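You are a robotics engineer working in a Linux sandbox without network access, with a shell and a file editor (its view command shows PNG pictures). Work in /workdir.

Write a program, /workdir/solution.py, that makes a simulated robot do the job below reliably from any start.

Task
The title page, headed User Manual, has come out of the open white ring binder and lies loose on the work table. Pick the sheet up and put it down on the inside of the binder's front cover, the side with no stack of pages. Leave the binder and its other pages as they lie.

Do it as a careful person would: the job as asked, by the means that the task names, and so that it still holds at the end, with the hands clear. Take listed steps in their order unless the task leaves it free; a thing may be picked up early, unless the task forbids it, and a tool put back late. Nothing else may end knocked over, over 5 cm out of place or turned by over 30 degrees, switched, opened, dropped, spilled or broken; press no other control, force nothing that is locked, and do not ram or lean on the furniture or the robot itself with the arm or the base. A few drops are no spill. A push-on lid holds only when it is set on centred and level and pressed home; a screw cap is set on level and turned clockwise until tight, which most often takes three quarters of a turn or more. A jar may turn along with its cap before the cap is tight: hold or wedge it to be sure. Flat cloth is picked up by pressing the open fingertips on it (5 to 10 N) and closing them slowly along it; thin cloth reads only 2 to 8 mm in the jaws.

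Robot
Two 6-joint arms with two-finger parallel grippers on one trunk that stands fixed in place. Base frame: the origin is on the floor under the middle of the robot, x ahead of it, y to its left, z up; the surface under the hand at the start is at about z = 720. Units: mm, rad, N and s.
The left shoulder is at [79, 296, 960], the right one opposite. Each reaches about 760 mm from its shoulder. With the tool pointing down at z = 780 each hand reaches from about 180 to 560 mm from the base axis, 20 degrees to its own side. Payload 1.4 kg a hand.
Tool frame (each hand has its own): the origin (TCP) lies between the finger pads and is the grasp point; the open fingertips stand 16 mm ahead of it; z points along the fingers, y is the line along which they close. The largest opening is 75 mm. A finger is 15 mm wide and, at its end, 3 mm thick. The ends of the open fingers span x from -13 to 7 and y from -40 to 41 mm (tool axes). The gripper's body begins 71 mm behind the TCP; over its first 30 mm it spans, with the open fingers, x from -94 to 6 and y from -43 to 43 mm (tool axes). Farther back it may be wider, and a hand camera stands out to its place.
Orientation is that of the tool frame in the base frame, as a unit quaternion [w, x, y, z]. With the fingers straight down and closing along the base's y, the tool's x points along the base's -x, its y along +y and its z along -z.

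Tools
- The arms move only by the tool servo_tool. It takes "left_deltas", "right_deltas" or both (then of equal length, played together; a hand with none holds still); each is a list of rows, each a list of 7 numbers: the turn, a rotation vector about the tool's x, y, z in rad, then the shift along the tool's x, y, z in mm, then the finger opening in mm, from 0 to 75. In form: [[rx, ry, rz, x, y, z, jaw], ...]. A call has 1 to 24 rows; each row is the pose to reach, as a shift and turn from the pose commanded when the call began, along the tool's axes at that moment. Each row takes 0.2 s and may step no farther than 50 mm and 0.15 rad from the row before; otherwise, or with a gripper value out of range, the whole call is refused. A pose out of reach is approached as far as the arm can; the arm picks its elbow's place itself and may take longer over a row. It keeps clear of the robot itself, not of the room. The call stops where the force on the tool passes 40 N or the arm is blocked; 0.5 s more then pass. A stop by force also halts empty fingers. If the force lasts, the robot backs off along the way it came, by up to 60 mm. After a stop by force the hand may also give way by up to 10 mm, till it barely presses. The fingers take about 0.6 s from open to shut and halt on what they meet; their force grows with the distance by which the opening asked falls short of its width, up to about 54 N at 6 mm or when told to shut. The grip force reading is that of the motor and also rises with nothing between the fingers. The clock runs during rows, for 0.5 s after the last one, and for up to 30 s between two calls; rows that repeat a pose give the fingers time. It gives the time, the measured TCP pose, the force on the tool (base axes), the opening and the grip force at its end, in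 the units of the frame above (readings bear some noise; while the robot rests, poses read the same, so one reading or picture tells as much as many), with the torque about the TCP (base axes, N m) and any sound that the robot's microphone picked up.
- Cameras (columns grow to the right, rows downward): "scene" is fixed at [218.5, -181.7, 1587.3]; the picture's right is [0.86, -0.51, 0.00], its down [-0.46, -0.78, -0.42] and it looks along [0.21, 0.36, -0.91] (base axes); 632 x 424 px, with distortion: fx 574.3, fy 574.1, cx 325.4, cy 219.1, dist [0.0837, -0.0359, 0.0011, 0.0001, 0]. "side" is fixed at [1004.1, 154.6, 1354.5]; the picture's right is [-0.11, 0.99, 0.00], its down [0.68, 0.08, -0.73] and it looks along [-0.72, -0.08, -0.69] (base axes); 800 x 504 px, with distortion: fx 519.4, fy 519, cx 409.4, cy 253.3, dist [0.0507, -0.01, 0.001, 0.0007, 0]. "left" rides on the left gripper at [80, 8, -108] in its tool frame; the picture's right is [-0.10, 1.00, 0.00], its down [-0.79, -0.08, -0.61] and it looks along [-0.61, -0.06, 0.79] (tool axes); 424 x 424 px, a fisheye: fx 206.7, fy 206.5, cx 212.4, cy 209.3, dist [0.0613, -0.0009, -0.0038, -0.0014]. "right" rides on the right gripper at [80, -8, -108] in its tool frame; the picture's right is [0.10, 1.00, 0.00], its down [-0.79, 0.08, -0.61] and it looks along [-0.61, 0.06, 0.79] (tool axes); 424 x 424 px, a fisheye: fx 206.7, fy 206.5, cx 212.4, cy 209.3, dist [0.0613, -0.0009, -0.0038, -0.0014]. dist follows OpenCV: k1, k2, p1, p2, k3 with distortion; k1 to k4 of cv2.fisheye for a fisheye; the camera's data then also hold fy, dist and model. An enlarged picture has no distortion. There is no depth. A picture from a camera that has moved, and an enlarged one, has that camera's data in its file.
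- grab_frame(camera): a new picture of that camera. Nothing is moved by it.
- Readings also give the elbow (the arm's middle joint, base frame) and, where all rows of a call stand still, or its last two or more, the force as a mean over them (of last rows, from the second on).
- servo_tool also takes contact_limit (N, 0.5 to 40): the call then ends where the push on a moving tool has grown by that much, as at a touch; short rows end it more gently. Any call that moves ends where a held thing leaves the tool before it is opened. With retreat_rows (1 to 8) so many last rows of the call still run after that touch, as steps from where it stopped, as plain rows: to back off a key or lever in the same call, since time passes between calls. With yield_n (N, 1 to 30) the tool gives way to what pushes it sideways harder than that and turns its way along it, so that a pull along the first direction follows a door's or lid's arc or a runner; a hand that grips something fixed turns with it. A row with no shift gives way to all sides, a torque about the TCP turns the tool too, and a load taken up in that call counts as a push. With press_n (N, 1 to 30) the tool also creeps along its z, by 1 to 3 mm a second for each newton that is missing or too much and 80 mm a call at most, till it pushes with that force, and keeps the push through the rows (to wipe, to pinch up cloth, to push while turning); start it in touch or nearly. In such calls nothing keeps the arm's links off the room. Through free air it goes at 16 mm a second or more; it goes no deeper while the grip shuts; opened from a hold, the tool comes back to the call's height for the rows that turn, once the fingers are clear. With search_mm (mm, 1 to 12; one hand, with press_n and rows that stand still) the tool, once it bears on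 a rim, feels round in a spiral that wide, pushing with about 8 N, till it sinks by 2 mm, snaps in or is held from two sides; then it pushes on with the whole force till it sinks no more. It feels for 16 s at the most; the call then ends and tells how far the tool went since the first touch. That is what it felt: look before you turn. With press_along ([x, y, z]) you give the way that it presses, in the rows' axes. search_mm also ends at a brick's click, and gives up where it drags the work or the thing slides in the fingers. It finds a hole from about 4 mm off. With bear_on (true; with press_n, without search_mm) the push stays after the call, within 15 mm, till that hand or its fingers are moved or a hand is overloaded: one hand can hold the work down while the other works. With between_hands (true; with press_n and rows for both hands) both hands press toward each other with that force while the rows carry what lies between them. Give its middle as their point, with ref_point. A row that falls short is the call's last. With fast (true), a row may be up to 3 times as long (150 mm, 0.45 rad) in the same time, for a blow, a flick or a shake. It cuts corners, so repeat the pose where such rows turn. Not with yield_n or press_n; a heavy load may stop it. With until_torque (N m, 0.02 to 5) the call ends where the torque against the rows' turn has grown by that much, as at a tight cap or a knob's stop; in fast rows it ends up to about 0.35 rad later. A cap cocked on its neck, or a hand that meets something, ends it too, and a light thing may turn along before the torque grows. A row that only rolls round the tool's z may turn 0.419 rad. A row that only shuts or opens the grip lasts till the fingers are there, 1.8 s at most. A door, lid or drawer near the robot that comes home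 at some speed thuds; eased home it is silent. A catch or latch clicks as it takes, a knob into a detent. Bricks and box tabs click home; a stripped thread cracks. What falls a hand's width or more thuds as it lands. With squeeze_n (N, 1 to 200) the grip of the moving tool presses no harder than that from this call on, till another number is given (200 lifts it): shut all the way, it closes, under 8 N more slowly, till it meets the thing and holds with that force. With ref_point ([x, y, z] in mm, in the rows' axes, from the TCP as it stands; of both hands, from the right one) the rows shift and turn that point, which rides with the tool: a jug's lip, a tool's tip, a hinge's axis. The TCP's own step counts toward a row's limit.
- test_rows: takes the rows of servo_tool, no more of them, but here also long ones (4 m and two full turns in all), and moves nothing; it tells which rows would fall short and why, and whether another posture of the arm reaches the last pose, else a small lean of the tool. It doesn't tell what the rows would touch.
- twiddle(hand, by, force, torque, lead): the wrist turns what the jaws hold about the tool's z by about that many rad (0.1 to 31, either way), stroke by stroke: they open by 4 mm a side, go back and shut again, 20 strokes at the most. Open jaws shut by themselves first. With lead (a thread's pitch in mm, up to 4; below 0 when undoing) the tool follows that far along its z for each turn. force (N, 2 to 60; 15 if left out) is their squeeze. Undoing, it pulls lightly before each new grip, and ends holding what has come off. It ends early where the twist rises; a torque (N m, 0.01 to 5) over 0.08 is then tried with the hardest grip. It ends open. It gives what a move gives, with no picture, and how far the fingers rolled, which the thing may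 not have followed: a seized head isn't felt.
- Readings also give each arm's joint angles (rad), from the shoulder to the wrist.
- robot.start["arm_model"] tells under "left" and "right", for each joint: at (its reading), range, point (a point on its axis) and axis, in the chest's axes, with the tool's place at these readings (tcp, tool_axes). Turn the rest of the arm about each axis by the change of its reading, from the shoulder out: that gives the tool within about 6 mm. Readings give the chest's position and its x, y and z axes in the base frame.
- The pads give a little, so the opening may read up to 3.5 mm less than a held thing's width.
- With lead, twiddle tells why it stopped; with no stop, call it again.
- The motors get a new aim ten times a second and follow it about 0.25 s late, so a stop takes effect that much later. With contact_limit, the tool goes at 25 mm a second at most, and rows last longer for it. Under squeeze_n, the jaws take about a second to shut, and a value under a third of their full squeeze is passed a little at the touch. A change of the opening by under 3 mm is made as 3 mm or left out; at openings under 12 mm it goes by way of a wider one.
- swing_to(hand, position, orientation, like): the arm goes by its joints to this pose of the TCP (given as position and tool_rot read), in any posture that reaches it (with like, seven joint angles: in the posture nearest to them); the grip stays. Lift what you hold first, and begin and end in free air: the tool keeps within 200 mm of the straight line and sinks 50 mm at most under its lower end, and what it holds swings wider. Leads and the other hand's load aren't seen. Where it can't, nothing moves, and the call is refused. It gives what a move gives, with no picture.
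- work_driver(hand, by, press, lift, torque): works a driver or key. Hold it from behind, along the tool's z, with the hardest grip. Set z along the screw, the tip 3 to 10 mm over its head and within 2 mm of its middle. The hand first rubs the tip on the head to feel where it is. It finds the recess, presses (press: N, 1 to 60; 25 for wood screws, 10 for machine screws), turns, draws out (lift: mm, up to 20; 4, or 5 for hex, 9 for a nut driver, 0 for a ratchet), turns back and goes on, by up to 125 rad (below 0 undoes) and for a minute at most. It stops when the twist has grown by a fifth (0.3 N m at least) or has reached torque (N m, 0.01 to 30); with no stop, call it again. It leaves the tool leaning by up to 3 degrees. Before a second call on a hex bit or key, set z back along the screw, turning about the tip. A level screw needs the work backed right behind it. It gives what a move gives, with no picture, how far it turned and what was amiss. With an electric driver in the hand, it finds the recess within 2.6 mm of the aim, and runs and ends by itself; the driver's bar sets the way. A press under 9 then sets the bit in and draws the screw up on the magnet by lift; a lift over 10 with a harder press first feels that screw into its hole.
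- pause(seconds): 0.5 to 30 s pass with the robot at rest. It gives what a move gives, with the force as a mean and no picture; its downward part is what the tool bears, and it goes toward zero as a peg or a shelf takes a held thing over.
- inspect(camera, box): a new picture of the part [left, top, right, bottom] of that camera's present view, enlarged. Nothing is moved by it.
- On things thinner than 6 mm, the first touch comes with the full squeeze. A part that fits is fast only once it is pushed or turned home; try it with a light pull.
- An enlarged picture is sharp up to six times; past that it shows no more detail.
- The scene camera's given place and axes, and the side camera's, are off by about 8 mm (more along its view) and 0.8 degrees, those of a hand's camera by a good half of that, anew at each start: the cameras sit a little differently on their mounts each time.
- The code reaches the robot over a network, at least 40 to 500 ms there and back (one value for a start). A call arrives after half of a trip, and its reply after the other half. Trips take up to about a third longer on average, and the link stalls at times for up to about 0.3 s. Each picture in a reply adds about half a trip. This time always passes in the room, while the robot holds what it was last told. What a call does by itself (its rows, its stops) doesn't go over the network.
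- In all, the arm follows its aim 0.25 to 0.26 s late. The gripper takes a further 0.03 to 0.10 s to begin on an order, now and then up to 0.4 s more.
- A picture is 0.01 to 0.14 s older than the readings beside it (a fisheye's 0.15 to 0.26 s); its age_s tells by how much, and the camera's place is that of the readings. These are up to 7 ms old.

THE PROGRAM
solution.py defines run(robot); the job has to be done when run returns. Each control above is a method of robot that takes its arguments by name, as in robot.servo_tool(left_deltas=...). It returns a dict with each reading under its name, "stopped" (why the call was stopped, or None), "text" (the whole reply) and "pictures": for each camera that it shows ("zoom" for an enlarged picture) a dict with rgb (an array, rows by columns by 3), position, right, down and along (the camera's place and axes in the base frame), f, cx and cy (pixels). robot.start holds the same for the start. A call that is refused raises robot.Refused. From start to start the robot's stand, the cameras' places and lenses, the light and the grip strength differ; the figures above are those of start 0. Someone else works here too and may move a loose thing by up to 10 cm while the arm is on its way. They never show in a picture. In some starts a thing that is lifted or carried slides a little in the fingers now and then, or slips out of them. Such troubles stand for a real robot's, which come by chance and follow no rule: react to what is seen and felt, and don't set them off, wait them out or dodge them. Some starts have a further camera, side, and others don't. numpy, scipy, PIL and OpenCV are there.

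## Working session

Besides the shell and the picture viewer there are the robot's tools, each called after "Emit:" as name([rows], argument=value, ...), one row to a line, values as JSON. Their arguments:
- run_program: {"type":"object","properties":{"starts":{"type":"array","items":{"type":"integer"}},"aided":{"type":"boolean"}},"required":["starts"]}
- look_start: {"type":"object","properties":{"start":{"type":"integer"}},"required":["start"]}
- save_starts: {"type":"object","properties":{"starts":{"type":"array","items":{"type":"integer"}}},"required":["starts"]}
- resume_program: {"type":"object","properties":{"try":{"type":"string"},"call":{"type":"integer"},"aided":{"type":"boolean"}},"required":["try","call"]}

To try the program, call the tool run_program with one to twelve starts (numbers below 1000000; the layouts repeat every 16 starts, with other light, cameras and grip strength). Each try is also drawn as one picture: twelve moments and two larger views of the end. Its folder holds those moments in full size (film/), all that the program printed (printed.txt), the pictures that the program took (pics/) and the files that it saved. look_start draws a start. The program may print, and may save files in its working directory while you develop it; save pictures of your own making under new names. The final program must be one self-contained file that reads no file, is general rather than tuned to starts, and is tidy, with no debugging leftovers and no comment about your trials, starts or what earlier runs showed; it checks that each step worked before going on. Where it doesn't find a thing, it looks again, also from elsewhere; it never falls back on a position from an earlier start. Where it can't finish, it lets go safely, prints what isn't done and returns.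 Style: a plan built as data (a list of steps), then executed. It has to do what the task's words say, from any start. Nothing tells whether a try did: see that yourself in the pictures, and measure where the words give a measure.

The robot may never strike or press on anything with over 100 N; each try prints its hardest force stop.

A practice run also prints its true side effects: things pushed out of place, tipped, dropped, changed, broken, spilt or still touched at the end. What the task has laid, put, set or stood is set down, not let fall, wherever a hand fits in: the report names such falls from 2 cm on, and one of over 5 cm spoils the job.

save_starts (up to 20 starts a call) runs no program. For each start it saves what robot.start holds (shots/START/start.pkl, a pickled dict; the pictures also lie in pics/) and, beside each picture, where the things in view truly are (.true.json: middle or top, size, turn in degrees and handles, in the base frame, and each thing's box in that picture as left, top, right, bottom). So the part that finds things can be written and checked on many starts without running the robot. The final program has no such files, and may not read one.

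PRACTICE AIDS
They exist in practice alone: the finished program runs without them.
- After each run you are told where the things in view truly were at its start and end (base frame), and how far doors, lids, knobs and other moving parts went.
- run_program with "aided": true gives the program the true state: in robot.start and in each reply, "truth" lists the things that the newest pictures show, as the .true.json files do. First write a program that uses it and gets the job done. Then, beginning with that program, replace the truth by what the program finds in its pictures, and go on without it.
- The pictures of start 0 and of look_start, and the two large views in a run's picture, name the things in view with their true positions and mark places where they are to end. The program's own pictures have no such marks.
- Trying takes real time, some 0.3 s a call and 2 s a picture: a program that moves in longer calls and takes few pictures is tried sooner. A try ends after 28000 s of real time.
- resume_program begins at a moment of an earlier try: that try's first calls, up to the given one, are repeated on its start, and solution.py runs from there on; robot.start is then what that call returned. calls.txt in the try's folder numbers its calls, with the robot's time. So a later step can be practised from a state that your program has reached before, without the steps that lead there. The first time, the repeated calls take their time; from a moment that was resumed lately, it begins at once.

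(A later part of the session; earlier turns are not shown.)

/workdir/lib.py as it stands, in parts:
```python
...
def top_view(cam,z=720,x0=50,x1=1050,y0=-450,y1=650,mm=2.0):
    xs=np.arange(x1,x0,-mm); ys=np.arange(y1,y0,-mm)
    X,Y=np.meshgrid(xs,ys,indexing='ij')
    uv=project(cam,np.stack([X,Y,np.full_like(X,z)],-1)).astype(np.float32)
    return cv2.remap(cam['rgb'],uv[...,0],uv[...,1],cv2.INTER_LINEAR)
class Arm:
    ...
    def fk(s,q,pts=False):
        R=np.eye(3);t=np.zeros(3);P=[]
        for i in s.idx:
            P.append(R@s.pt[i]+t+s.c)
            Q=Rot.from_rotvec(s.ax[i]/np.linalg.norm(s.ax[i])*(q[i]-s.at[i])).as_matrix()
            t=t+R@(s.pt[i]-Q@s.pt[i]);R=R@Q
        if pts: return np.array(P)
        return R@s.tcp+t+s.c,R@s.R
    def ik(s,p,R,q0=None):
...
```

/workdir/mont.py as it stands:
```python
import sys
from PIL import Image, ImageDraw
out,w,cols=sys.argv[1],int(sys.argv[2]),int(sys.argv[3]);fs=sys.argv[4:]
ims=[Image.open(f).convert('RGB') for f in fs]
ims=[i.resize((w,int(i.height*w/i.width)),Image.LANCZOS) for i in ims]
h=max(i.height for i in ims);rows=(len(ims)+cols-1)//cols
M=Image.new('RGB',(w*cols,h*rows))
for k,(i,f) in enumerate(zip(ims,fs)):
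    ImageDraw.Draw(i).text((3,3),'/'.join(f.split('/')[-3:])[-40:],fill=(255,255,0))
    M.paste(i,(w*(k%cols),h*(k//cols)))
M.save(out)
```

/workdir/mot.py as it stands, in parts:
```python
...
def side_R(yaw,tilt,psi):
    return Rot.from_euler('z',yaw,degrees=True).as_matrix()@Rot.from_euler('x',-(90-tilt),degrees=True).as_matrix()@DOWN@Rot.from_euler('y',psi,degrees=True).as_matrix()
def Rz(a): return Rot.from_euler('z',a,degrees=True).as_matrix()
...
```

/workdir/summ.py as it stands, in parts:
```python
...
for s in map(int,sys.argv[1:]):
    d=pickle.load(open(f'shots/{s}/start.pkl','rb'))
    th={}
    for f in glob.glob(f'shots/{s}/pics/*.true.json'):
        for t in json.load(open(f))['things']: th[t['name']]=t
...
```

Emit:
run_program(starts=[1], aided=true)

```text
start 1: the program ran to its end; ended at 57 s after 40 calls; force stops 0; side effects: none; picture: runs/005_start1/film.png
truly, at the start (base frame, mm): user manual page middle [651.0, 168.0, 720.0], its own corners [[502.0, 253.0, 720.0], [524.0, 38.0, 720.0], [801.0, 67.0, 720.0], [779.0, 282.0, 720.0]], 100% lying open; open front cover of the binder top [288.0, 118.0, 723.0], turned 96.0 degrees; binder ring half middle [301.0, -17.0, 743.0], turned to -0.0 degrees (shut 0.0, open 20.0); binder ring half middle [299.0, 4.0, 743.0], turned to -0.0 degrees (shut 0.0, open 20.0); ring binder middle [300.0, -7.0, 724.0], turned 96.0 degrees; important information page middle [309.0, -108.0, 727.0], its own corners [[161.0, -21.0, 732.0], [181.0, -236.0, 725.0], [458.0, -211.0, 725.0], [439.0, 4.0, 732.0]], 100% lying open; setting up page middle [311.0, -108.0, 726.0], its own corners [[162.0, -22.0, 731.0], [183.0, -237.0, 725.0], [461.0, -209.0, 725.0], [440.0, 6.0, 731.0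]], 100% lying open; daily checks page middle [310.0, -107.0, 726.0], its own corners [[162.0, -22.0, 731.0], [183.0, -236.0, 724.0], [460.0, -209.0, 724.0], [440.0, 5.0, 731.0]], 100% lying open; service record page middle [309.0, -107.0, 725.0], its own corners [[161.0, -21.0, 731.0], [181.0, -235.0, 724.0], [459.0, -210.0, 724.0], [439.0, 5.0, 730.0]], 100% lying open; spare parts page middle [311.0, -107.0, 725.0], its own corners [[162.0, -22.0, 730.0], [184.0, -237.0, 724.0], [462.0, -208.0, 724.0], [440.0, 6.0, 730.0]], 100% lying open; fault log page middle [309.0, -107.0, 725.0], its own corners [[161.0, -21.0, 729.0], [181.0, -235.0, 724.0], [459.0, -210.0, 724.0], [439.0, 5.0, 729.0]], 100% lying open; binder back cover middle [314.0, -149.0, 721.0], turned to 0.0 degrees (shut 97.0, open 0.0); ring lever middle [447.0, 8.0, 731.0], turned to -0.0 degrees (shut 0.0, open 40.0); ring lever middle [154.0, -21.0, 731.0], turned to -0.0 degrees (shut 0.0, open 40.0); binder front cover middle [287.0, 136.0, 721.0], turned to 0.0 degrees (shut 97.0, open 0.0); ballpoint pen middle [588.0, -205.0, 725.0], turned 41.0 degrees
truly, at the end (base frame, mm): user manual page middle [307.0, 121.0, 723.0], its own corners [[158.0, 208.0, 723.0], [179.0, -7.0, 723.0], [457.0, 19.0, 723.0], [436.0, 234.0, 723.0]], 100% lying open; open front cover of the binder top [288.0, 118.0, 723.0], turned 95.0 degrees; binder front cover middle [287.0, 136.0, 721.0], turned to 0.0 degrees (shut 97.0, open 0.0); binder back cover middle [314.0, -149.0, 721.0], turned to 0.0 degrees (shut 97.0, open 0.0); important information page middle [309.0, -108.0, 727.0], its own corners [[161.0, -21.0, 731.0], [181.0, -236.0, 726.0], [458.0, -211.0, 725.0], [439.0, 4.0, 731.0]], 100% lying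 open; setting up page middle [311.0, -108.0, 726.0], its own corners [[162.0, -22.0, 731.0], [183.0, -237.0, 725.0], [461.0, -209.0, 725.0], [440.0, 6.0, 731.0]], 100% lying open; daily checks page middle [310.0, -107.0, 726.0], its own corners [[162.0, -21.0, 731.0], [183.0, -236.0, 724.0], [460.0, -209.0, 724.0], [440.0, 5.0, 731.0]], 100% lying open; service record page middle [309.0, -107.0, 725.0], its own corners [[161.0, -20.0, 731.0], [181.0, -235.0, 724.0], [459.0, -210.0, 724.0], [439.0, 5.0, 730.0]], 100% lying open; spare parts page middle [311.0, -107.0, 725.0], its own corners [[162.0, -22.0, 729.0], [184.0, -237.0, 724.0], [462.0, -208.0, 724.0], [440.0, 7.0, 730.0]], 100% lying open; fault log page middle [309.0, -107.0, 725.0], its own corners [[161.0, -20.0, 729.0], [181.0, -235.0, 724.0], [459.0, -210.0, 724.0], [439.0, 5.0, 729.0]], 100% lying open; warranty page middle [310.0, -107.0, 724.0], its own corners [[162.0, -21.0, 729.0], [182.0, -236.0, 723.0], [460.0, -209.0, 723.0], [439.0, 6.0, 729.0]], 100% lying open; binder ring half middle [299.0, 4.0, 743.0], turned to -0.0 degrees (shut 0.0, open 20.0); binder ring half middle [301.0, -17.0, 743.0], turned to -0.0 degrees (shut 0.0, open 20.0); ring binder middle [300.0, -7.0, 724.0], turned 95.0 degrees; ring lever middle [447.0, 8.0, 731.0], turned to -0.0 degrees (shut 0.0, open 40.0); ring lever middle [154.0, -21.0, 731.0], turned to -0.0 degrees (shut 0.0, open 40.0)
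truly, parts that move: binder ring half turns from 0 (shut) to 20 (open) degrees: -0 at the start, -0 to -0 on the way, -0 at the end; binder ring half turns from 0 (shut) to 20 (open) degrees: -0 at the start, -0 to -0 on the way, -0 at the end; binder back cover turns from 97 (shut) to 0 (open) degrees: 0 at the start, 0 to 0 on the way, 0 at the end; ring lever turns from 0 (shut) to 40 (open) degrees: -0 at the start, -0 to -0 on the way, -0 at the end; ring lever turns from 0 (shut) to 40 (open) degrees: -0 at the start, -0 to -0 on the way, -0 at the end; binder front cover turns from 97 (shut) to 0 (open) degrees: 0 at the start, 0 to 0 on the way, 0 at the end; ring lever turns from 0 (shut) to 40 (open) degrees: -0 at the start, -0 to -0 on the way, -0 at the end; pen button slides from 0 (shut) to 6 (open) mm: -0 at the start, -0 to -0 on the way, -0 at the end
 ] pos=[281.9 109.9 908.9] rerr=[3.5 1.1 0.5] F=[ 0.6 -2.   0.6] gap=1.3 gf=54.7 q=[0.503, -0.396, 0.0, 2.641, 0.14, 1.408, 0.848] stop=None
     page [297.0, 61.0, 825.0] [[155.0, 95.0, 909.0], [160.0, 19.0, 724.0], [434.0, 71.0, 723.0], [430.0, 136.0, 896.0]] 909.0 0.45 {}
lay 140 145: t=47.9 cmd=[283.4 161.8 868. ] pos=[277.  147.2 877.9] rerr=[3.3 0.7 0.1] F=[ 2.9 -0.6  1.6] gap=1.3 gf=54.9 q=[0.271, -0.405, 0.0, 2.834, -0.063, 1.187, 0.726] stop=None
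     page [298.0, 77.0, 814.0] [[152.0, 125.0, 887.0], [168.0, -6.0, 727.0], [437.0, 65.0, 723.0], [423.0, 182.0, 857.0]] 887.0 0.67 {}
lay 175 100: t=49.8 cmd=[279.7 196.6 823. ] pos=[274.8 181.9 838.7] rerr=[4.5 1.  0.4] F=[0.2 0.3 2.7] gap=1.3 gf=54.9 q=[0.0, -0.157, 0.0, 2.972, -0.398, 0.935, 0.583] stop=None
     page [298.0, 100.0, 787.0] [[156.0, 150.0, 868.0], [173.0, -5.0, 723.0], [450.0, 25.0, 723.0], [419.0, 216.0, 813.0]] 868.0 0.86 {}
lay 198 55: t=50.7 cmd=[277.3 219.4 778. ] pos=[274.7 181.9 838.7] rerr=[12.5  1.9  0.4] F=[-0.3 -1.   2.7] gap=1.3 gf=55.1 q=[0.0, -0.157, 0.0, 2.972, -0.398, 0.935, 0.581] stop=None
     page [298.0, 100.0, 786.0] [[156.0, 150.0, 868.0], [173.0, -5.0, 723.0], [450.0, 25.0, 723.0], [419.0, 216.0, 813.0]] 868.0 0.86 {}
lay 206 12: t=51.5 cmd=[276.5 227.4 735. ] pos=[274.7 181.9 838.7] rerr=[17.4  2.4  0.4] F=[-0.9 -0.7  2.1] gap=1.3 gf=54.4 q=[0.0, -0.157, 0.0, 2.972, -0.398, 0.935, 0.581] stop=None
     page [298.0, 100.0, 786.0] [[156.0, 150.0, 868.0], [173.0, -5.0, 723.0], [450.0, 25.0, 723.0], [419.0, 216.0, 813.0]] 868.0 0.86 {}
open: t=53.1 cmd=[276.5 227.4 739. ] pos=[273.7 181.3 840. ] rerr=[17.1  2.4 -0. ] F=[ 2.2 -0.7 -3.1] gap=14.0 gf=0.0 q=[-0.005, -0.164, 0.0, 2.972, -0.387, 0.923, 0.578] stop=None
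     page [304.0, 110.0, 774.0] [[160.0, 177.0, 828.0], [177.0, -6.0, 723.0], [454.0, 23.0, 723.0], [423.0, 225.0, 791.0]] 835.0 0.92 {}
out: t=55.5 cmd=[271.3 277.1 739. ] pos=[267.8 228.4 853.6] rerr=[17.3  2.7  0.2] F=[-0.2 -2.  -1.7] gap=14.0 gf=0.1 q=[-0.293, -0.246, 0.0, 2.876, 0.003, 0.759, 0.264] stop=None
     page [307.0, 121.0, 723.0] [[158.0, 208.0, 723.0], [179.0, -7.0, 723.0], [457.0, 19.0, 723.0], [436.0, 234.0, 723.0]] 724.0 1.0 {}
up: t=57.1 cmd=[321.3 337.1 859. ] pos=[323.2 248.8 984.5] rerr=[17.2  2.4  0.2] F=[-1.9 -2.3 -3.5] gap=14.0 gf=0.1 q=[-0.309, -0.309, 0.0, 2.313, 0.641, 0.75, 0.243] stop=None
     page [307.0, 121.0, 723.0] [[158.0, 208.0, 723.0], [179.0, -7.0, 723.0], [457.0, 19.0, 723.0], [436.0, 234.0, 723.0]] 724.0 1.0 {}
```

```bash
cd /workdir; cat runs/005_start1/printed.txt | head -42 | cut -c1-230; grep NOTE runs/005_start1/printed.txt;  python3 mont.py m.png 420 4 $(ls runs/005_start1/pics/*.png | grep -v 000_ | grep -v _left)
```

```text
park: t=2.4 cmd=[ 300. -280. 1000.] pos=[ 298.5 -281.3  996.9] rerr=[-0.6  0.8 -0.1] F=[ 1.2  0.5 -1.5] gap=75.0 gf=0.1 q=[0.07, 0.056, 0.0, 1.703, 1.396, 1.576, 0.068] stop=None
     page [651.0, 168.0, 720.0] [[502.0, 253.0, 720.0], [524.0, 38.0, 720.0], [801.0, 67.0, 720.0], [779.0, 282.0, 720.0]] 721.0 1.0 {}
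above: t=5.0 cmd=[551.8 159.2 855. ] pos=[550.6 161.9 859.2] rerr=[-0.2  0.   0.1] F=[-2.7  0.6  1. ] gap=0.0 gf=40.4 q=[0.276, 0.853, 0.0, 1.091, 0.85, 1.602, 0.099] stop=None
     page [651.0, 168.0, 720.0] [[502.0, 253.0, 720.0], [524.0, 38.0, 720.0], [801.0, 67.0, 720.0], [779.0, 282.0, 720.0]] 721.0 1.0 {}
low: t=6.3 cmd=[551.8 159.2 755. ] pos=[555.4 159.  762.2] rerr=[-0.5 -0.7  0.1] F=[-1.4  0.7  1.3] gap=0.0 gf=40.4 q=[0.279, 0.99, 0.0, 1.239, 0.553, 1.602, 0.101] stop=None
     page [651.0, 168.0, 720.0] [[502.0, 253.0, 720.0], [524.0, 38.0, 720.0], [801.0, 67.0, 720.0], [779.0, 282.0, 720.0]] 721.0 1.0 {}
touch: t=9.3 cmd=[551.8 159.2 715. ] pos=[561.7 156.4 737.3] rerr=[-0.9 -1.9  0.1] F=[-5.6  1.6  6.2] gap=0.0 gf=40.6 q=[0.279, 1.044, 0.0, 1.244, 0.469, 1.602, 0.103] stop=None
     page [658.0, 166.0, 720.0] [[509.0, 251.0, 720.0], [532.0, 36.0, 720.0], [809.0, 66.0, 720.0], [786.0, 280.0, 720.0]] 721.0 1.0 {}
drag: t=14.1 cmd=[414.4 441.3 715. ] pos=[450.1 442.7 736.6] rerr=[ 0.4 -7.2 -1. ] F=[ 3.4 -1.8  5.9] gap=0.0 gf=40.2 q=[-0.377, 0.681, 0.0, 2.009, -0.005, 1.436, -0.257] stop=None
     page [547.0, 453.0, 720.0] [[391.0, 523.0, 720.0], [434.0, 311.0, 720.0], [707.0, 367.0, 720.0], [664.0, 578.0, 716.0]] 721.0 1.0 {}
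up: t=16.1 cmd=[414.4 441.3 765. ] pos=[412.2 438.3 759.3] rerr=[-0.6  0.5 -0.2] F=[ 1.1 -0.1 -2.2] gap=0.0 gf=40.1 q=[-0.387, 0.581, 0.0, 2.023, 0.215, 1.468, -0.267] stop=None
     page [515.0, 455.0, 720.0] [[356.0, 519.0, 720.0], [408.0, 309.0, 720.0], [679.0, 377.0, 720.0], [627.0, 586.0, 714.0]] 721.0 1.0 {}
up: t=17.4 cmd=[394.4 441.3 865. ] pos=[391.4 439.8 859.7] rerr=[-0.4  0.7  0.1] F=[ 1.1  0.1 -3.3] gap=75.0 gf=0.1 q=[-0.414, 0.298, 0.0, 1.969, 0.557, 1.466, -0.29] stop=None
     page [515.0, 455.0, 720.0] [[356.0, 519.0, 720.0], [408.0, 309.0, 720.0], [679.0, 377.0, 720.0], [627.0, 586.0, 714.0]] 721.0 1.0 {}
pre: t=20.0 cmd=[464.8 576.7 833. ] pos=[460.3 568.8 836.8] rerr=[ 4.1  0.9 -0.2] F=[-2.8 -5.7  1.2] gap=75.0 gf=0.2 q=[-0.887, 1.417, 0.0, 0.429, 1.497, 0.456, -0.482] stop=None
     page [515.0, 455.0, 720.0] [[356.0, 519.0, 720.0], [408.0, 309.0, 720.0], [679.0, 377.0, 720.0], [627.0, 586.0, 714.0]] 721.0 1.0 {}
pre: t=21.8 cmd=[464.8 576.7 733. ] pos=[457.9 570.4 767.2] rerr=[ 4.   1.1 -0.3] F=[-1.7 -1.5  1. ] gap=75.0 gf=0.0 q=[-0.892, 1.607, 0.0, 0.321, 1.433, 0.456, -0.496] stop=None
     page [515.0, 455.0, 720.0] [[356.0, 519.0, 720.0], [408.0, 309.0, 720.0], [679.0, 377.0, 720.0], [627.0, 586.0, 714.0]] 721.0 1.0 {}
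in: t=23.6 cmd=[493.9 542.8 733. ] pos=[482.7 537.  752.5] rerr=[ 3.3  1.7 -0.1] F=[ 3.9  6.3 -2.2] gap=75.0 gf=0.0 q=[-0.813, 1.415, 0.0, 0.775, 1.016, 0.445, -0.309] stop=None
     page [515.0, 455.0, 720.0] [[356.0, 519.0, 720.0], [408.0, 309.0, 720.0], [679.0, 377.0, 720.0], [627.0, 586.0, 714.0]] 721.0 1.0 {}
shut: t=27.7 cmd=[493.9 542.8 733. ] pos=[483.3 536.7 753.3] rerr=[3.1 1.7 0.1] F=[ 3.   5.1 -0.2] gap=1.3 gf=54.9 q=[-0.813, 1.405, 0.0, 0.794, 0.998, 0.443, -0.297] stop=None
     page [518.0, 444.0, 727.0] [[360.0, 505.0, 749.0], [410.0, 299.0, 720.0], [681.0, 365.0, 720.0], [631.0, 573.0, 740.0]] 751.0 1.0 {}
lift 195 60: t=29.3 cmd=[496.6 532.1 780. ] pos=[487.9 521.8 801.1] rerr=[2.4 1.  0.1] F=[ 5.5  9.  -2.8] gap=1.3 gf=55.4 q=[-0.777, 1.166, 0.0, 1.047, 0.874, 0.501, -0.222] stop=None
     page [519.0, 440.0, 749.0] [[364.0, 492.0, 796.0], [410.0, 300.0, 720.0], [680.0, 367.0, 720.0], [633.0, 563.0, 786.0]] 799.0 0.96 {}
lift 160 120: t=31.1 cmd=[505.1 498.2 840. ] pos=[497.7 485.1 860.5] rerr=[2.4 1.1 0.1] F=[ 3.1  4.9 -3.6] gap=1.3 gf=55.0 q=[-0.674, 0.853, 0.0, 1.312, 0.724, 0.67, -0.084] stop=None
     page [524.0, 420.0, 787.0] [[372.0, 458.0, 856.0], [411.0, 294.0, 721.0], [681.0, 365.0, 720.0], [640.0, 531.0, 845.0]] 859.0 0.81 {}
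lift 110 170: t=33.0 cmd=[517.3 449.7 890. ] pos=[509.2 434.6 908.2] rerr=[2.3 1.3 0. ] F=[ 4.9  5.3 -0.9] gap=1.3 gf=54.6 q=[-0.524, 0.628, 0.0, 1.436, 0.681, 0.874, 0.04] stop=None
     page [529.0, 389.0, 819.0] [[383.0, 412.0, 905.0], [404.0, 302.0, 720.0], [677.0, 358.0, 720.0], [654.0, 473.0, 901.0]] 908.0 0.55 {}
lift 80 215: t=34.6 cmd=[524.6 420.6 935. ] pos=[517.9 401.2 945.7] rerr=[ 2.5  1.5 -0.3] F=[-1.1  0.4 -1.2] gap=1.3 gf=55.2 q=[-0.447, 0.557, 0.0, 1.405, 0.733, 0.906, 0.124] stop=None
     page [531.0, 375.0, 850.0] [[394.0, 368.0, 950.0], [398.0, 310.0, 745.0], [659.0, 408.0, 726.0], [663.0, 439.0, 939.0]] 950.0 0.24 {}
lift 60 250: t=36.0 cmd=[529.5 401.2 970. ] pos=[524.7 381.3 980.2] rerr=[ 2.5  1.5 -0.3] F=[-0.7  0.7 -2.6] gap=1.3 gf=55.3 q=[-0.4, 0.525, 0.0, 1.319, 0.817, 0.929, 0.178] stop=None
     page [537.0, 356.0, 884.0] [[401.0, 348.0, 985.0], [406.0, 282.0, 783.0], [660.0, 395.0, 758.0], [668.0, 424.0, 971.0]] 985.0 0.25 {}
over: t=42.7 cmd=[289.7 102.1 973. ] pos=[284.9  83.  975.9] rerr=[3.4 1.2 0.1] F=[ 4.  -0.9 -0.1] gap=1.3 gf=55.4 q=[0.602, -0.412, 0.0, 2.372, 0.414, 1.471, 0.918] stop=None
     page [298.0, 58.0, 878.0] [[158.0, 72.0, 974.0], [160.0, 13.0, 769.0], [433.0, 67.0, 758.0], [436.0, 98.0, 971.0]] 974.0 0.24 {}
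lay 80 205: t=44.6 cmd=[289.7 102.1 928. ] pos=[284.4  84.1 935.4] rerr=[3.1 0.7 0.2] F=[-0.4 -0.8  2.2] gap=1.3 gf=55.1 q=[0.6, -0.379, 0.0, 2.525, 0.218, 1.471, 0.918] stop=None
     page [298.0, 59.0, 838.0] [[157.0, 75.0, 931.0], [160.0, 27.0, 725.0], [434.0, 80.0, 723.0], [435.0, 96.0, 934.0]] 935.0 0.21 {}
lay 105 180: t=46.1 cmd=[287.1 127.  903. ] pos=[281.9 109.9 908.9] rerr=[3.5 1.1 0.5] F=[ 0.6 -2.   0.6] gap=1.3 gf=54.7 q=[0.503, -0.396, 0.0, 2.641, 0.14, 1.408, 0.848] stop=None
     page [297.0, 61.0, 825.0] [[155.0, 95.0, 909.0], [160.0, 19.0, 724.0], [434.0, 71.0, 723.0], [430.0, 136.0, 896.0]] 909.0 0.45 {}
lay 140 145: t=47.9 cmd=[283.4 161.8 868. ] pos=[277.  147.2 877.9] rerr=[3.3 0.7 0.1] F=[ 2.9 -0.6  1.6] gap=1.3 gf=54.9 q=[0.271, -0.405, 0.0, 2.834, -0.063, 1.187, 0.726] stop=None
     page [298.0, 77.0, 814.0] [[152.0, 125.0, 887.0], [168.0, -6.0, 727.0], [437.0, 65.0, 723.0], [423.0, 182.0, 857.0]] 887.0 0.67 {}
lay 175 100: t=49.8 cmd=[279.7 196.6 823. ] pos=[274.8 181.9 838.7] rerr=[4.5 1.  0.4] F=[0.2 0.3 2.7] gap=1.3 gf=54.9 q=[0.0, -0.157, 0.0, 2.972, -0.398, 0.935, 0.583] stop=None
     page [298.0, 100.0, 787.0] [[156.0, 150.0, 868.0], [173.0, -5.0, 723.0], [450.0, 25.0, 723.0], [419.0, 216.0, 813.0]] 868.0 0.86 {}
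```

View /workdir/m.png

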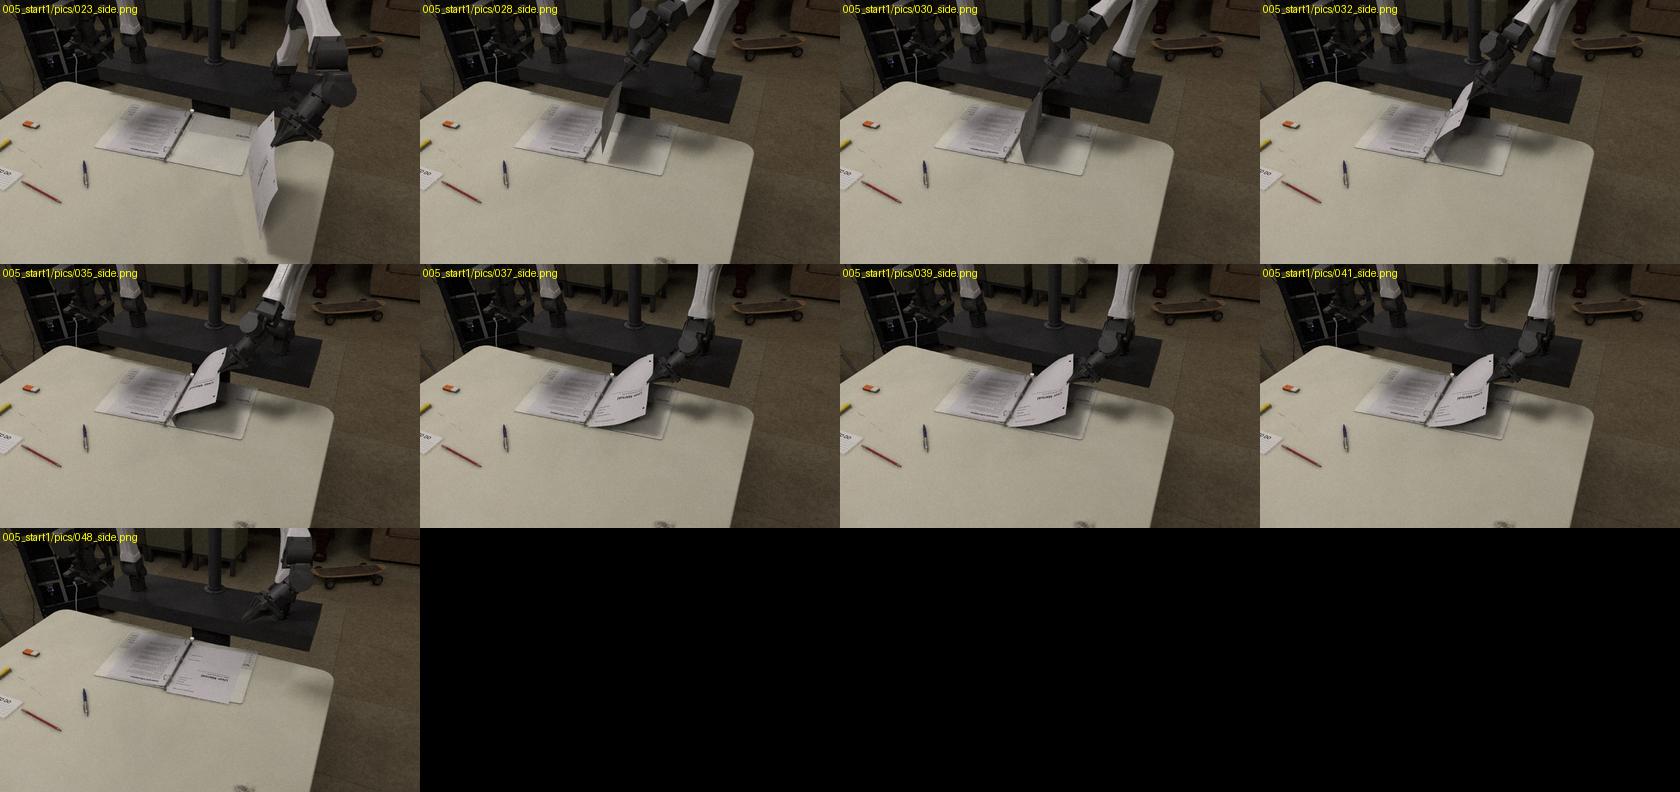

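```bash
cd /workdir; cat > ik3.py <<'E'
from lib import *
import pickle, itertools
exec(open('mot.py').read())
d=pickle.load(open('shots/0/start.pkl','rb'))
A=Arm(d['arm_model']['left'])
# closed-form check model
pt=A.pt+A.c
L1=np.linalg.norm(pt[3]-pt[1]);L2=np.linalg.norm(pt[4]-pt[3])
W0=pt[4]-np.array([0,0,74.]); 
p0,R0=A.fk(A.at); off=R0.T@(W0-p0)
def aik(p,R):
    W=p+R@off; r=W[:2]-[60,300]; az=np.arctan2(r[1],r[0]); rho=np.hypot(*r)-20
    B=Rot.from_euler('z',-az).as_matrix()@R
    z=B[:,2]; q5=np.pi/2+np.arcsin(z[1]); pit=np.arctan2(-z[2],z[0])
    a=np.array([rho-74*np.cos(pit),W[2]-960+74*np.sin(pit)]); D=np.linalg.norm(a)
    c=(D*D-L1*L1-L2*L2)/(2*L1*L2)
    if abs(c)>1: return None
    e=np.arccos(c); up=np.arctan2(a[1],a[0])+np.arctan2(L2*np.sin(e),L1+L2*np.cos(e))
    q1=A.at[1]+(np.arctan2(260.9,np.hypot(39.3,9))-up); q3=A.at[3]+e-(np.arctan2(260.9,np.hypot(39.3,9))+np.arctan2(6,252.1))
    q4=pit-(q1+q3)+(A.at[1]+A.at[3]+A.at[4]-np.pi/2)
    n=np.array([-np.sin(pit),0,-np.cos(pit)])
    q6=np.arctan2(-B[:,1]@n,B[:,0]@n)
    return np.array([-az,q1,0,q3,q4,q5,q6])
lo=A.rng[:,0].copy();hi=A.rng[:,1].copy();lo[3]=.25
def mg(p,R):
    q=aik(np.array(p,float),R)
    if q is None: return -1
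    return np.minimum(q-lo,hi-q)[A.idx].min()
if __name__=='__main__':
    for p,R in [([528,555,735],side_R(22,25,-30)),([312,235,741],side_R(6,25,-30))]:
        print(aik(np.array(p,float),R).round(2),A.ik(np.array(p,float),R,[-.5,1.2,0,1.2,.5,.5,0])[0].round(2))
    print('grasp: best x and margin, by y_edge')
    for ye in (575,525):
      for tilt in (20,30):
        for psi in (-5,-15,-25):
            s=''
            for a1 in (20,30,35,40,50):
                u=Rz(a1)[:,0];v=Rz(a1)[:,1];R=side_R(a1,tilt,psi)
                res=[]
                for x in range(380,560,20):
                    G=np.array([x,ye+45,735.])
                    res.append((min(mg(G-v*10,R),mg(G+v*25-u*20,R),mg(G+v*25-u*20+[0,0,70],R)),x))
                s+='  a%d: %.2f@%d'%(a1,*max(res))+' (%.2f@440)'%res[3][0]
            print(ye,tilt,psi,s)
    print('lay')
    u=Rz(6)[:,0];v=Rz(6)[:,1]
    for goal in ([288,118],[338,68],[338,168],[388,118]):
        for psi in (-5,-15,-25):
            s=''
            for e in (0,20,40):
                free=np.array([*goal,723.])-v*96+u*e
                s+='   e%d: '%e+' '.join('%.2f'%mg(free+v*d+[0,0,h],side_R(6,t,psi)) for d,h,t in [(60,250,45),(105,180,45),(140,145,40),(175,100,32),(198,55,27),(206,12,25),(256,16,25)])
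            print(goal,psi,s)
E
python3 ik3.py
```

```text
[-0.8   1.43  0.    0.89  0.44  0.4  -0.18] [-0.8   1.43  0.    0.89  0.45  0.4   0.18]
[-0.4   0.95  0.    2.71 -1.12  0.46 -0.43] [-0.4   0.95  0.    2.71 -1.12  0.46  0.43]
grasp: best x and margin, by y_edge
575 20 -5   a20: -1.00@540 (-1.00@440)  a30: -1.00@540 (-1.00@440)  a35: -1.00@540 (-1.00@440)  a40: -1.00@540 (-1.00@440)  a50: 0.10@420 (-1.00@440)
575 20 -15   a20: -1.00@540 (-1.00@440)  a30: -1.00@540 (-1.00@440)  a35: -1.00@540 (-1.00@440)  a40: 0.00@400 (-1.00@440)  a50: 0.37@540 (0.31@440)
575 20 -25   a20: -1.00@540 (-1.00@440)  a30: -1.00@540 (-1.00@440)  a35: 0.30@520 (0.28@440)  a40: 0.36@540 (0.29@440)  a50: 0.48@540 (0.36@440)
575 30 -5   a20: -1.00@540 (-1.00@440)  a30: -1.00@540 (-1.00@440)  a35: -1.00@540 (-1.00@440)  a40: -1.00@540 (-1.00@440)  a50: 0.37@440 (0.37@440)
575 30 -15   a20: -1.00@540 (-1.00@440)  a30: -1.00@540 (-1.00@440)  a35: 0.04@400 (-1.00@440)  a40: 0.42@460 (0.40@440)  a50: 0.52@520 (0.48@440)
575 30 -25   a20: -1.00@540 (-1.00@440)  a30: 0.42@440 (0.42@440)  a35: 0.46@520 (0.44@440)  a40: 0.51@540 (0.45@440)  a50: 0.62@540 (0.52@440)
525 20 -5   a20: -1.00@540 (-1.00@440)  a30: -1.00@540 (-1.00@440)  a35: -1.00@540 (-1.00@440)  a40: -0.12@400 (-1.00@440)  a50: 0.33@540 (0.31@440)
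525 20 -15   a20: -1.00@540 (-1.00@440)  a30: -0.17@380 (-1.00@440)  a35: 0.30@480 (0.25@440)  a40: 0.32@540 (0.30@440)  a50: 0.41@540 (0.32@440)
525 20 -25   a20: -1.00@540 (-1.00@440)  a30: 0.30@540 (0.28@440)  a35: 0.34@540 (0.28@440)  a40: 0.39@540 (0.30@440)  a50: 0.53@540 (0.39@440)
525 30 -5   a20: -1.00@540 (-1.00@440)  a30: -1.00@540 (-1.00@440)  a35: -0.02@380 (-1.00@440)  a40: 0.21@440 (0.21@440)  a50: 0.50@520 (0.49@440)
525 30 -15   a20: -1.00@540 (-1.00@440)  a30: 0.23@440 (0.23@440)  a35: 0.47@460 (0.47@440)  a40: 0.49@540 (0.47@440)  a50: 0.57@540 (0.49@440)
525 30 -25   a20: 0.22@460 (0.22@440)  a30: 0.46@540 (0.44@440)  a35: 0.50@540 (0.44@440)  a40: 0.54@540 (0.47@440)  a50: 0.67@540 (0.55@440)
lay
[288, 118] -5    e0: 0.85 0.63 0.54 0.52 0.44 0.42 0.51   e20: 0.89 0.71 0.62 0.52 0.44 0.42 0.49   e40: 0.88 0.79 0.69 0.52 0.44 0.41 0.48
[288, 118] -15    e0: 0.72 0.47 0.35 0.32 0.42 0.39 0.43   e20: 0.78 0.54 0.43 0.40 0.42 0.39 0.42   e40: 0.84 0.62 0.51 0.48 0.43 0.39 0.41
[288, 118] -25    e0: 0.59 0.33 0.18 0.12 0.21 0.32 0.36   e20: 0.64 0.39 0.25 0.20 0.27 0.37 0.36   e40: 0.70 0.45 0.33 0.28 0.34 0.41 0.36
[338, 68] -5    e0: 0.95 0.85 0.71 0.56 0.45 0.41 0.41   e20: 0.94 0.88 0.75 0.56 0.45 0.41 0.41   e40: 0.92 0.87 0.74 0.56 0.45 0.41 0.40
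[338, 68] -15    e0: 0.93 0.68 0.53 0.43 0.45 0.46 0.39   e20: 1.00 0.75 0.61 0.52 0.51 0.46 0.39   e40: 1.07 0.83 0.69 0.60 0.51 0.46 0.40
[338, 68] -25    e0: 0.80 0.53 0.37 0.26 0.29 0.16 0.42   e20: 0.86 0.60 0.44 0.34 0.37 0.26 0.43   e40: 0.92 0.67 0.52 0.42 0.45 0.35 0.44
[338, 168] -5    e0: 0.81 0.77 0.66 0.53 0.48 0.46 0.54   e20: 0.79 0.77 0.66 0.53 0.47 0.45 0.52   e40: 0.76 0.77 0.66 0.53 0.46 0.44 0.51
[338, 168] -15    e0: 0.86 0.68 0.62 0.51 0.42 0.40 0.45   e20: 0.90 0.75 0.68 0.51 0.42 0.39 0.44   e40: 0.89 0.82 0.68 0.51 0.42 0.39 0.42
[338, 168] -25    e0: 0.71 0.50 0.42 0.43 0.40 0.36 0.37   e20: 0.77 0.57 0.50 0.51 0.41 0.37 0.36   e40: 0.84 0.65 0.58 0.53 0.41 0.37 0.36
[388, 118] -5    e0: 0.86 0.81 0.69 0.53 0.43 0.40 0.44   e20: 0.84 0.81 0.69 0.53 0.43 0.40 0.43   e40: 0.80 0.81 0.69 0.53 0.43 0.40 0.43
[388, 118] -15    e0: 0.98 0.86 0.75 0.56 0.45 0.40 0.39   e20: 0.97 0.90 0.76 0.56 0.45 0.41 0.39   e40: 0.95 0.89 0.75 0.56 0.45 0.41 0.39
[388, 118] -25    e0: 0.90 0.68 0.56 0.51 0.51 0.46 0.38   e20: 0.97 0.76 0.65 0.59 0.51 0.46 0.39   e40: 1.05 0.84 0.73 0.64 0.52 0.47 0.39
```

```bash
cd /workdir; cat > col.py <<'E'
from lib import *
import pickle,json,glob,sys
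from PIL import Image
def things(s):
    th={}
    for f in glob.glob(f'shots/{s}/pics/*.true.json'):
        for t in json.load(open(f))['things']: th[t['name']]=t
    return th
def chroma(im):
    f=cv2.GaussianBlur(im.astype(np.float32),(0,0),1.2)+4
    l=np.log(f); return l[...,2]-.35*l[...,0]-.65*l[...,1], f.mean(-1)
if __name__=='__main__':
  tiles=[]
  for s in range(16):
    d=pickle.load(open(f'shots/{s}/start.pkl','rb'))
    c=['scene','left','right','side'][s%4] if s<8 else ['left','right'][s%2]
    im=top_view(d['pictures'][c],mm=2.5)
    ch,lu=chroma(im)
    m=np.median(ch[lu>.6*np.percentile(lu,90)])
    g=np.clip((ch-m)*700+70,0,255).astype(np.uint8); g[lu<25]=0
    cv2.putText(g,f'{s} {c}',(5,15),0,.5,255)
    tiles.append(g)
  Image.fromarray(np.vstack([np.hstack(tiles[i:i+4]) for i in range(0,16,4)])).save('m.png')
E
python3 col.py
```

```text
(no output)
```

View /workdir/m.png

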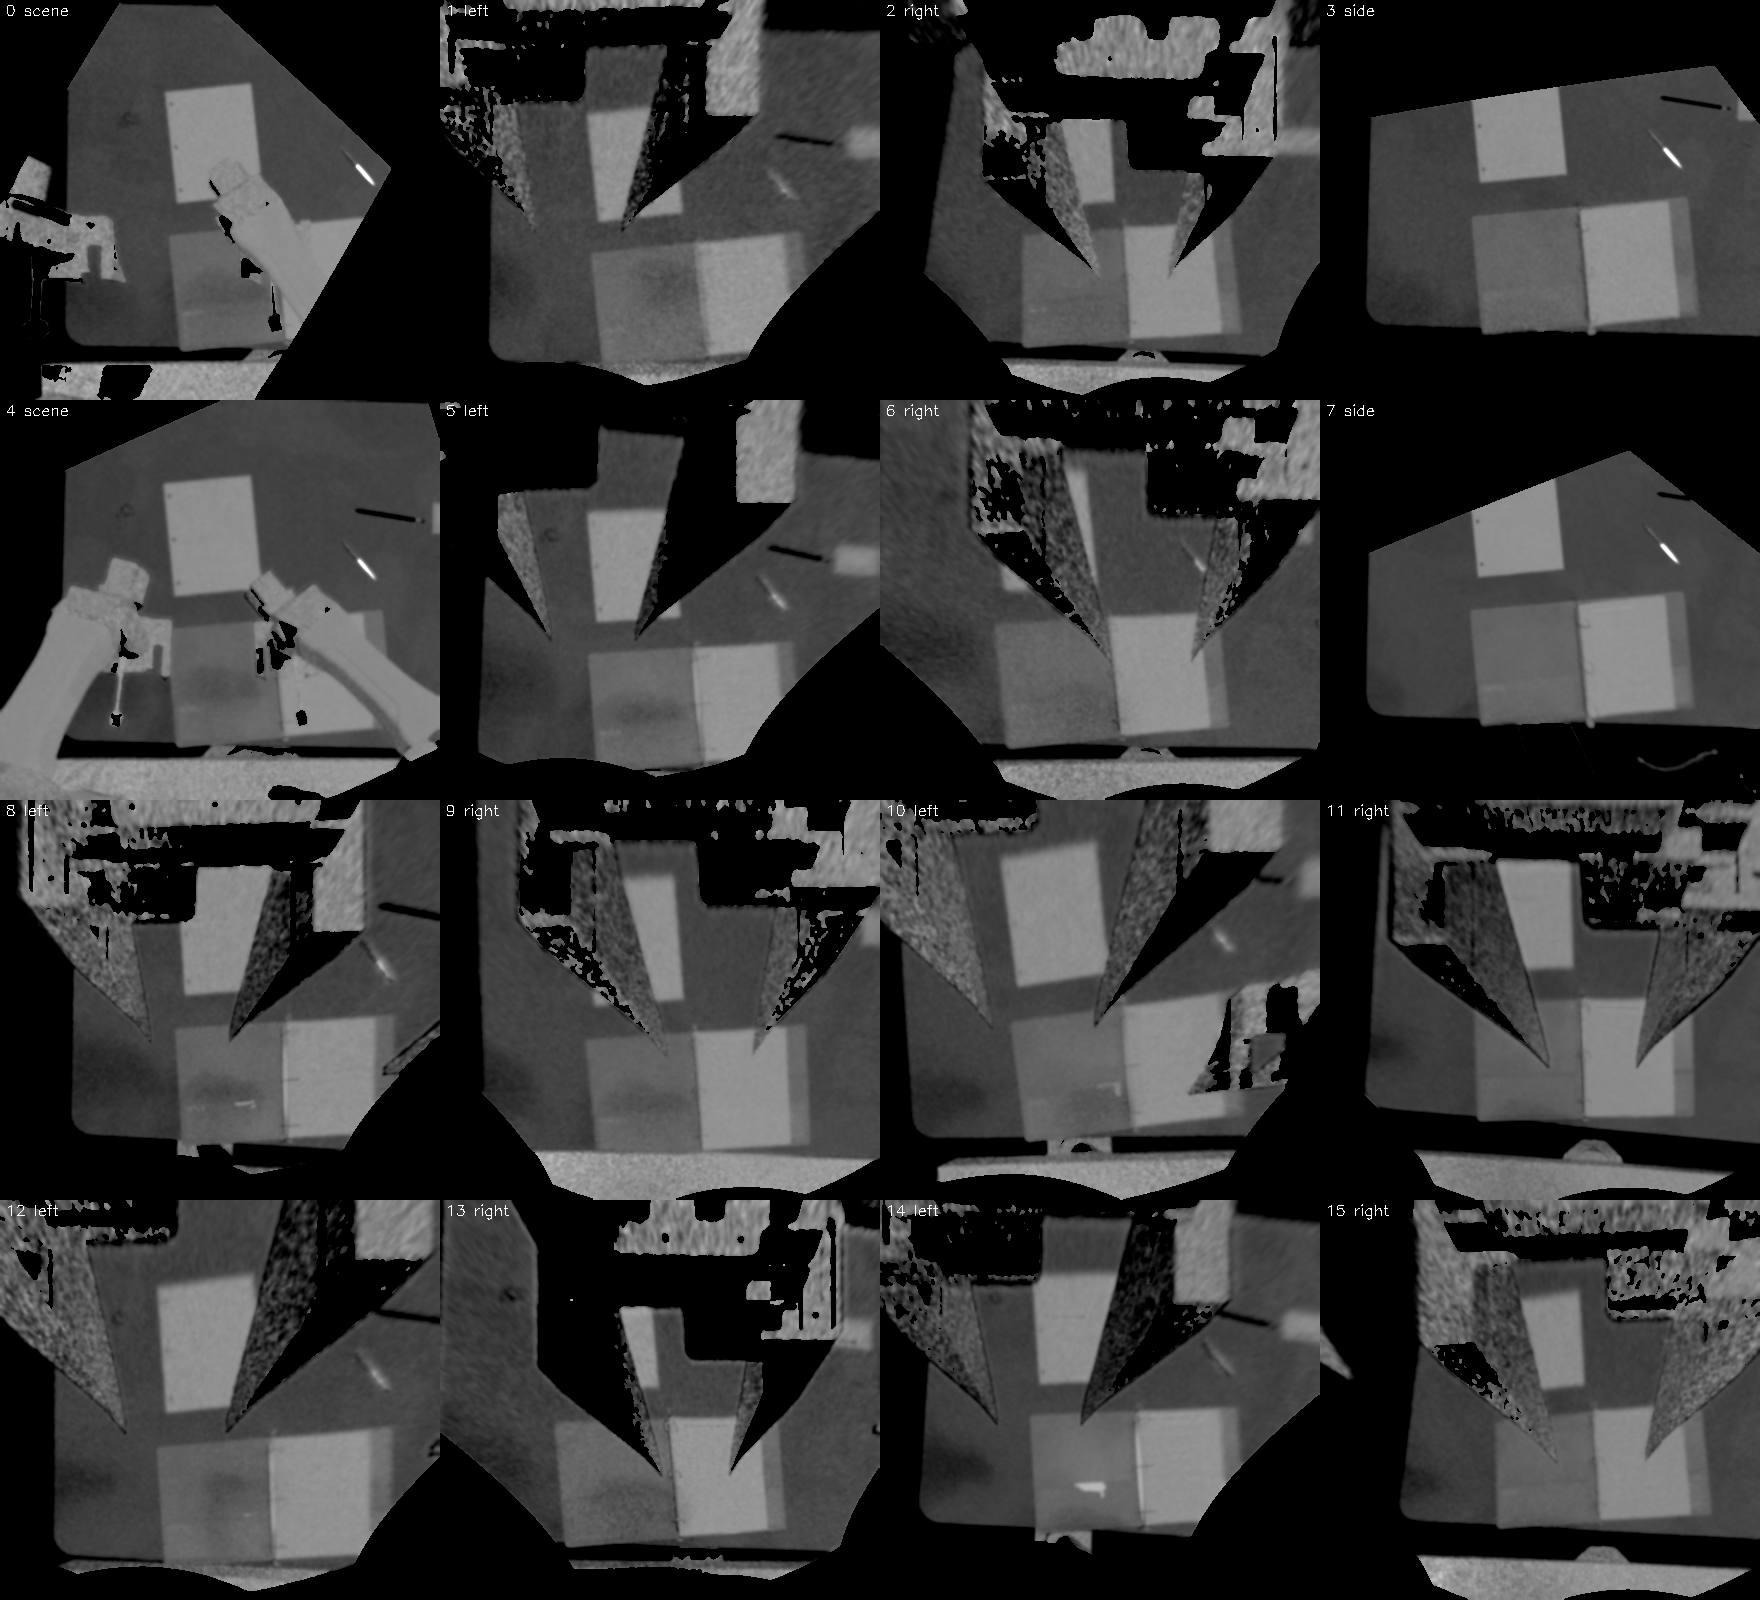

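Emit:
save_starts(starts=[16,17,18,19,20,21,22,23,24,25,26,27,28,29,30,31,32,33,34,35])

```text
shots/16: start.pkl, pics/000_scene.true.json, pics/000_right.true.json, pics/000_left.true.json, pics/000_side.true.json
shots/17: start.pkl, pics/000_scene.true.json, pics/000_right.true.json, pics/000_left.true.json, pics/000_side.true.json
shots/18: start.pkl, pics/000_scene.true.json, pics/000_right.true.json, pics/000_left.true.json, pics/000_side.true.json
shots/19: start.pkl, pics/000_scene.true.json, pics/000_right.true.json, pics/000_left.true.json, pics/000_side.true.json
shots/20: start.pkl, pics/000_scene.true.json, pics/000_right.true.json, pics/000_left.true.json, pics/000_side.true.json
shots/21: start.pkl, pics/000_scene.true.json, pics/000_right.true.json, pics/000_left.true.json, pics/000_side.true.json
shots/22: start.pkl, pics/000_scene.true.json, pics/000_right.true.json, pics/000_left.true.json, pics/000_side.true.json
shots/23: start.pkl, pics/000_scene.true.json, pics/000_right.true.json, pics/000_left.true.json, pics/000_side.true.json
shots/24: start.pkl, pics/000_scene.true.json, pics/000_right.true.json, pics/000_left.true.json, pics/000_side.true.json
shots/25: start.pkl, pics/000_scene.true.json, pics/000_right.true.json, pics/000_left.true.json, pics/000_side.true.json
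shots/26: start.pkl, pics/000_scene.true.json, pics/000_right.true.json, pics/000_left.true.json, pics/000_side.true.json
shots/27: start.pkl, pics/000_scene.true.json, pics/000_right.true.json, pics/000_left.true.json, pics/000_side.true.json
shots/28: start.pkl, pics/000_scene.true.json, pics/000_right.true.json, pics/000_left.true.json, pics/000_side.true.json
shots/29: start.pkl, pics/000_scene.true.json, pics/000_right.true.json, pics/000_left.true.json, pics/000_side.true.json
shots/30: start.pkl, pics/000_scene.true.json, pics/000_right.true.json, pics/000_left.true.json, pics/000_side.true.json
shots/31: start.pkl, pics/000_scene.true.json, pics/000_right.true.json, pics/000_left.true.json, pics/000_side.true.json
shots/32: start.pkl, pics/000_scene.true.json, pics/000_right.true.json, pics/000_left.true.json, pics/000_side.true.json
shots/33: start.pkl, pics/000_scene.true.json, pics/000_right.true.json, pics/000_left.true.json, pics/000_side.true.json
shots/34: start.pkl, pics/000_scene.true.json, pics/000_right.true.json, pics/000_left.true.json, pics/000_side.true.json
shots/35: start.pkl, pics/000_scene.true.json, pics/000_right.true.json, pics/000_left.true.json, pics/000_side.true.json
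```

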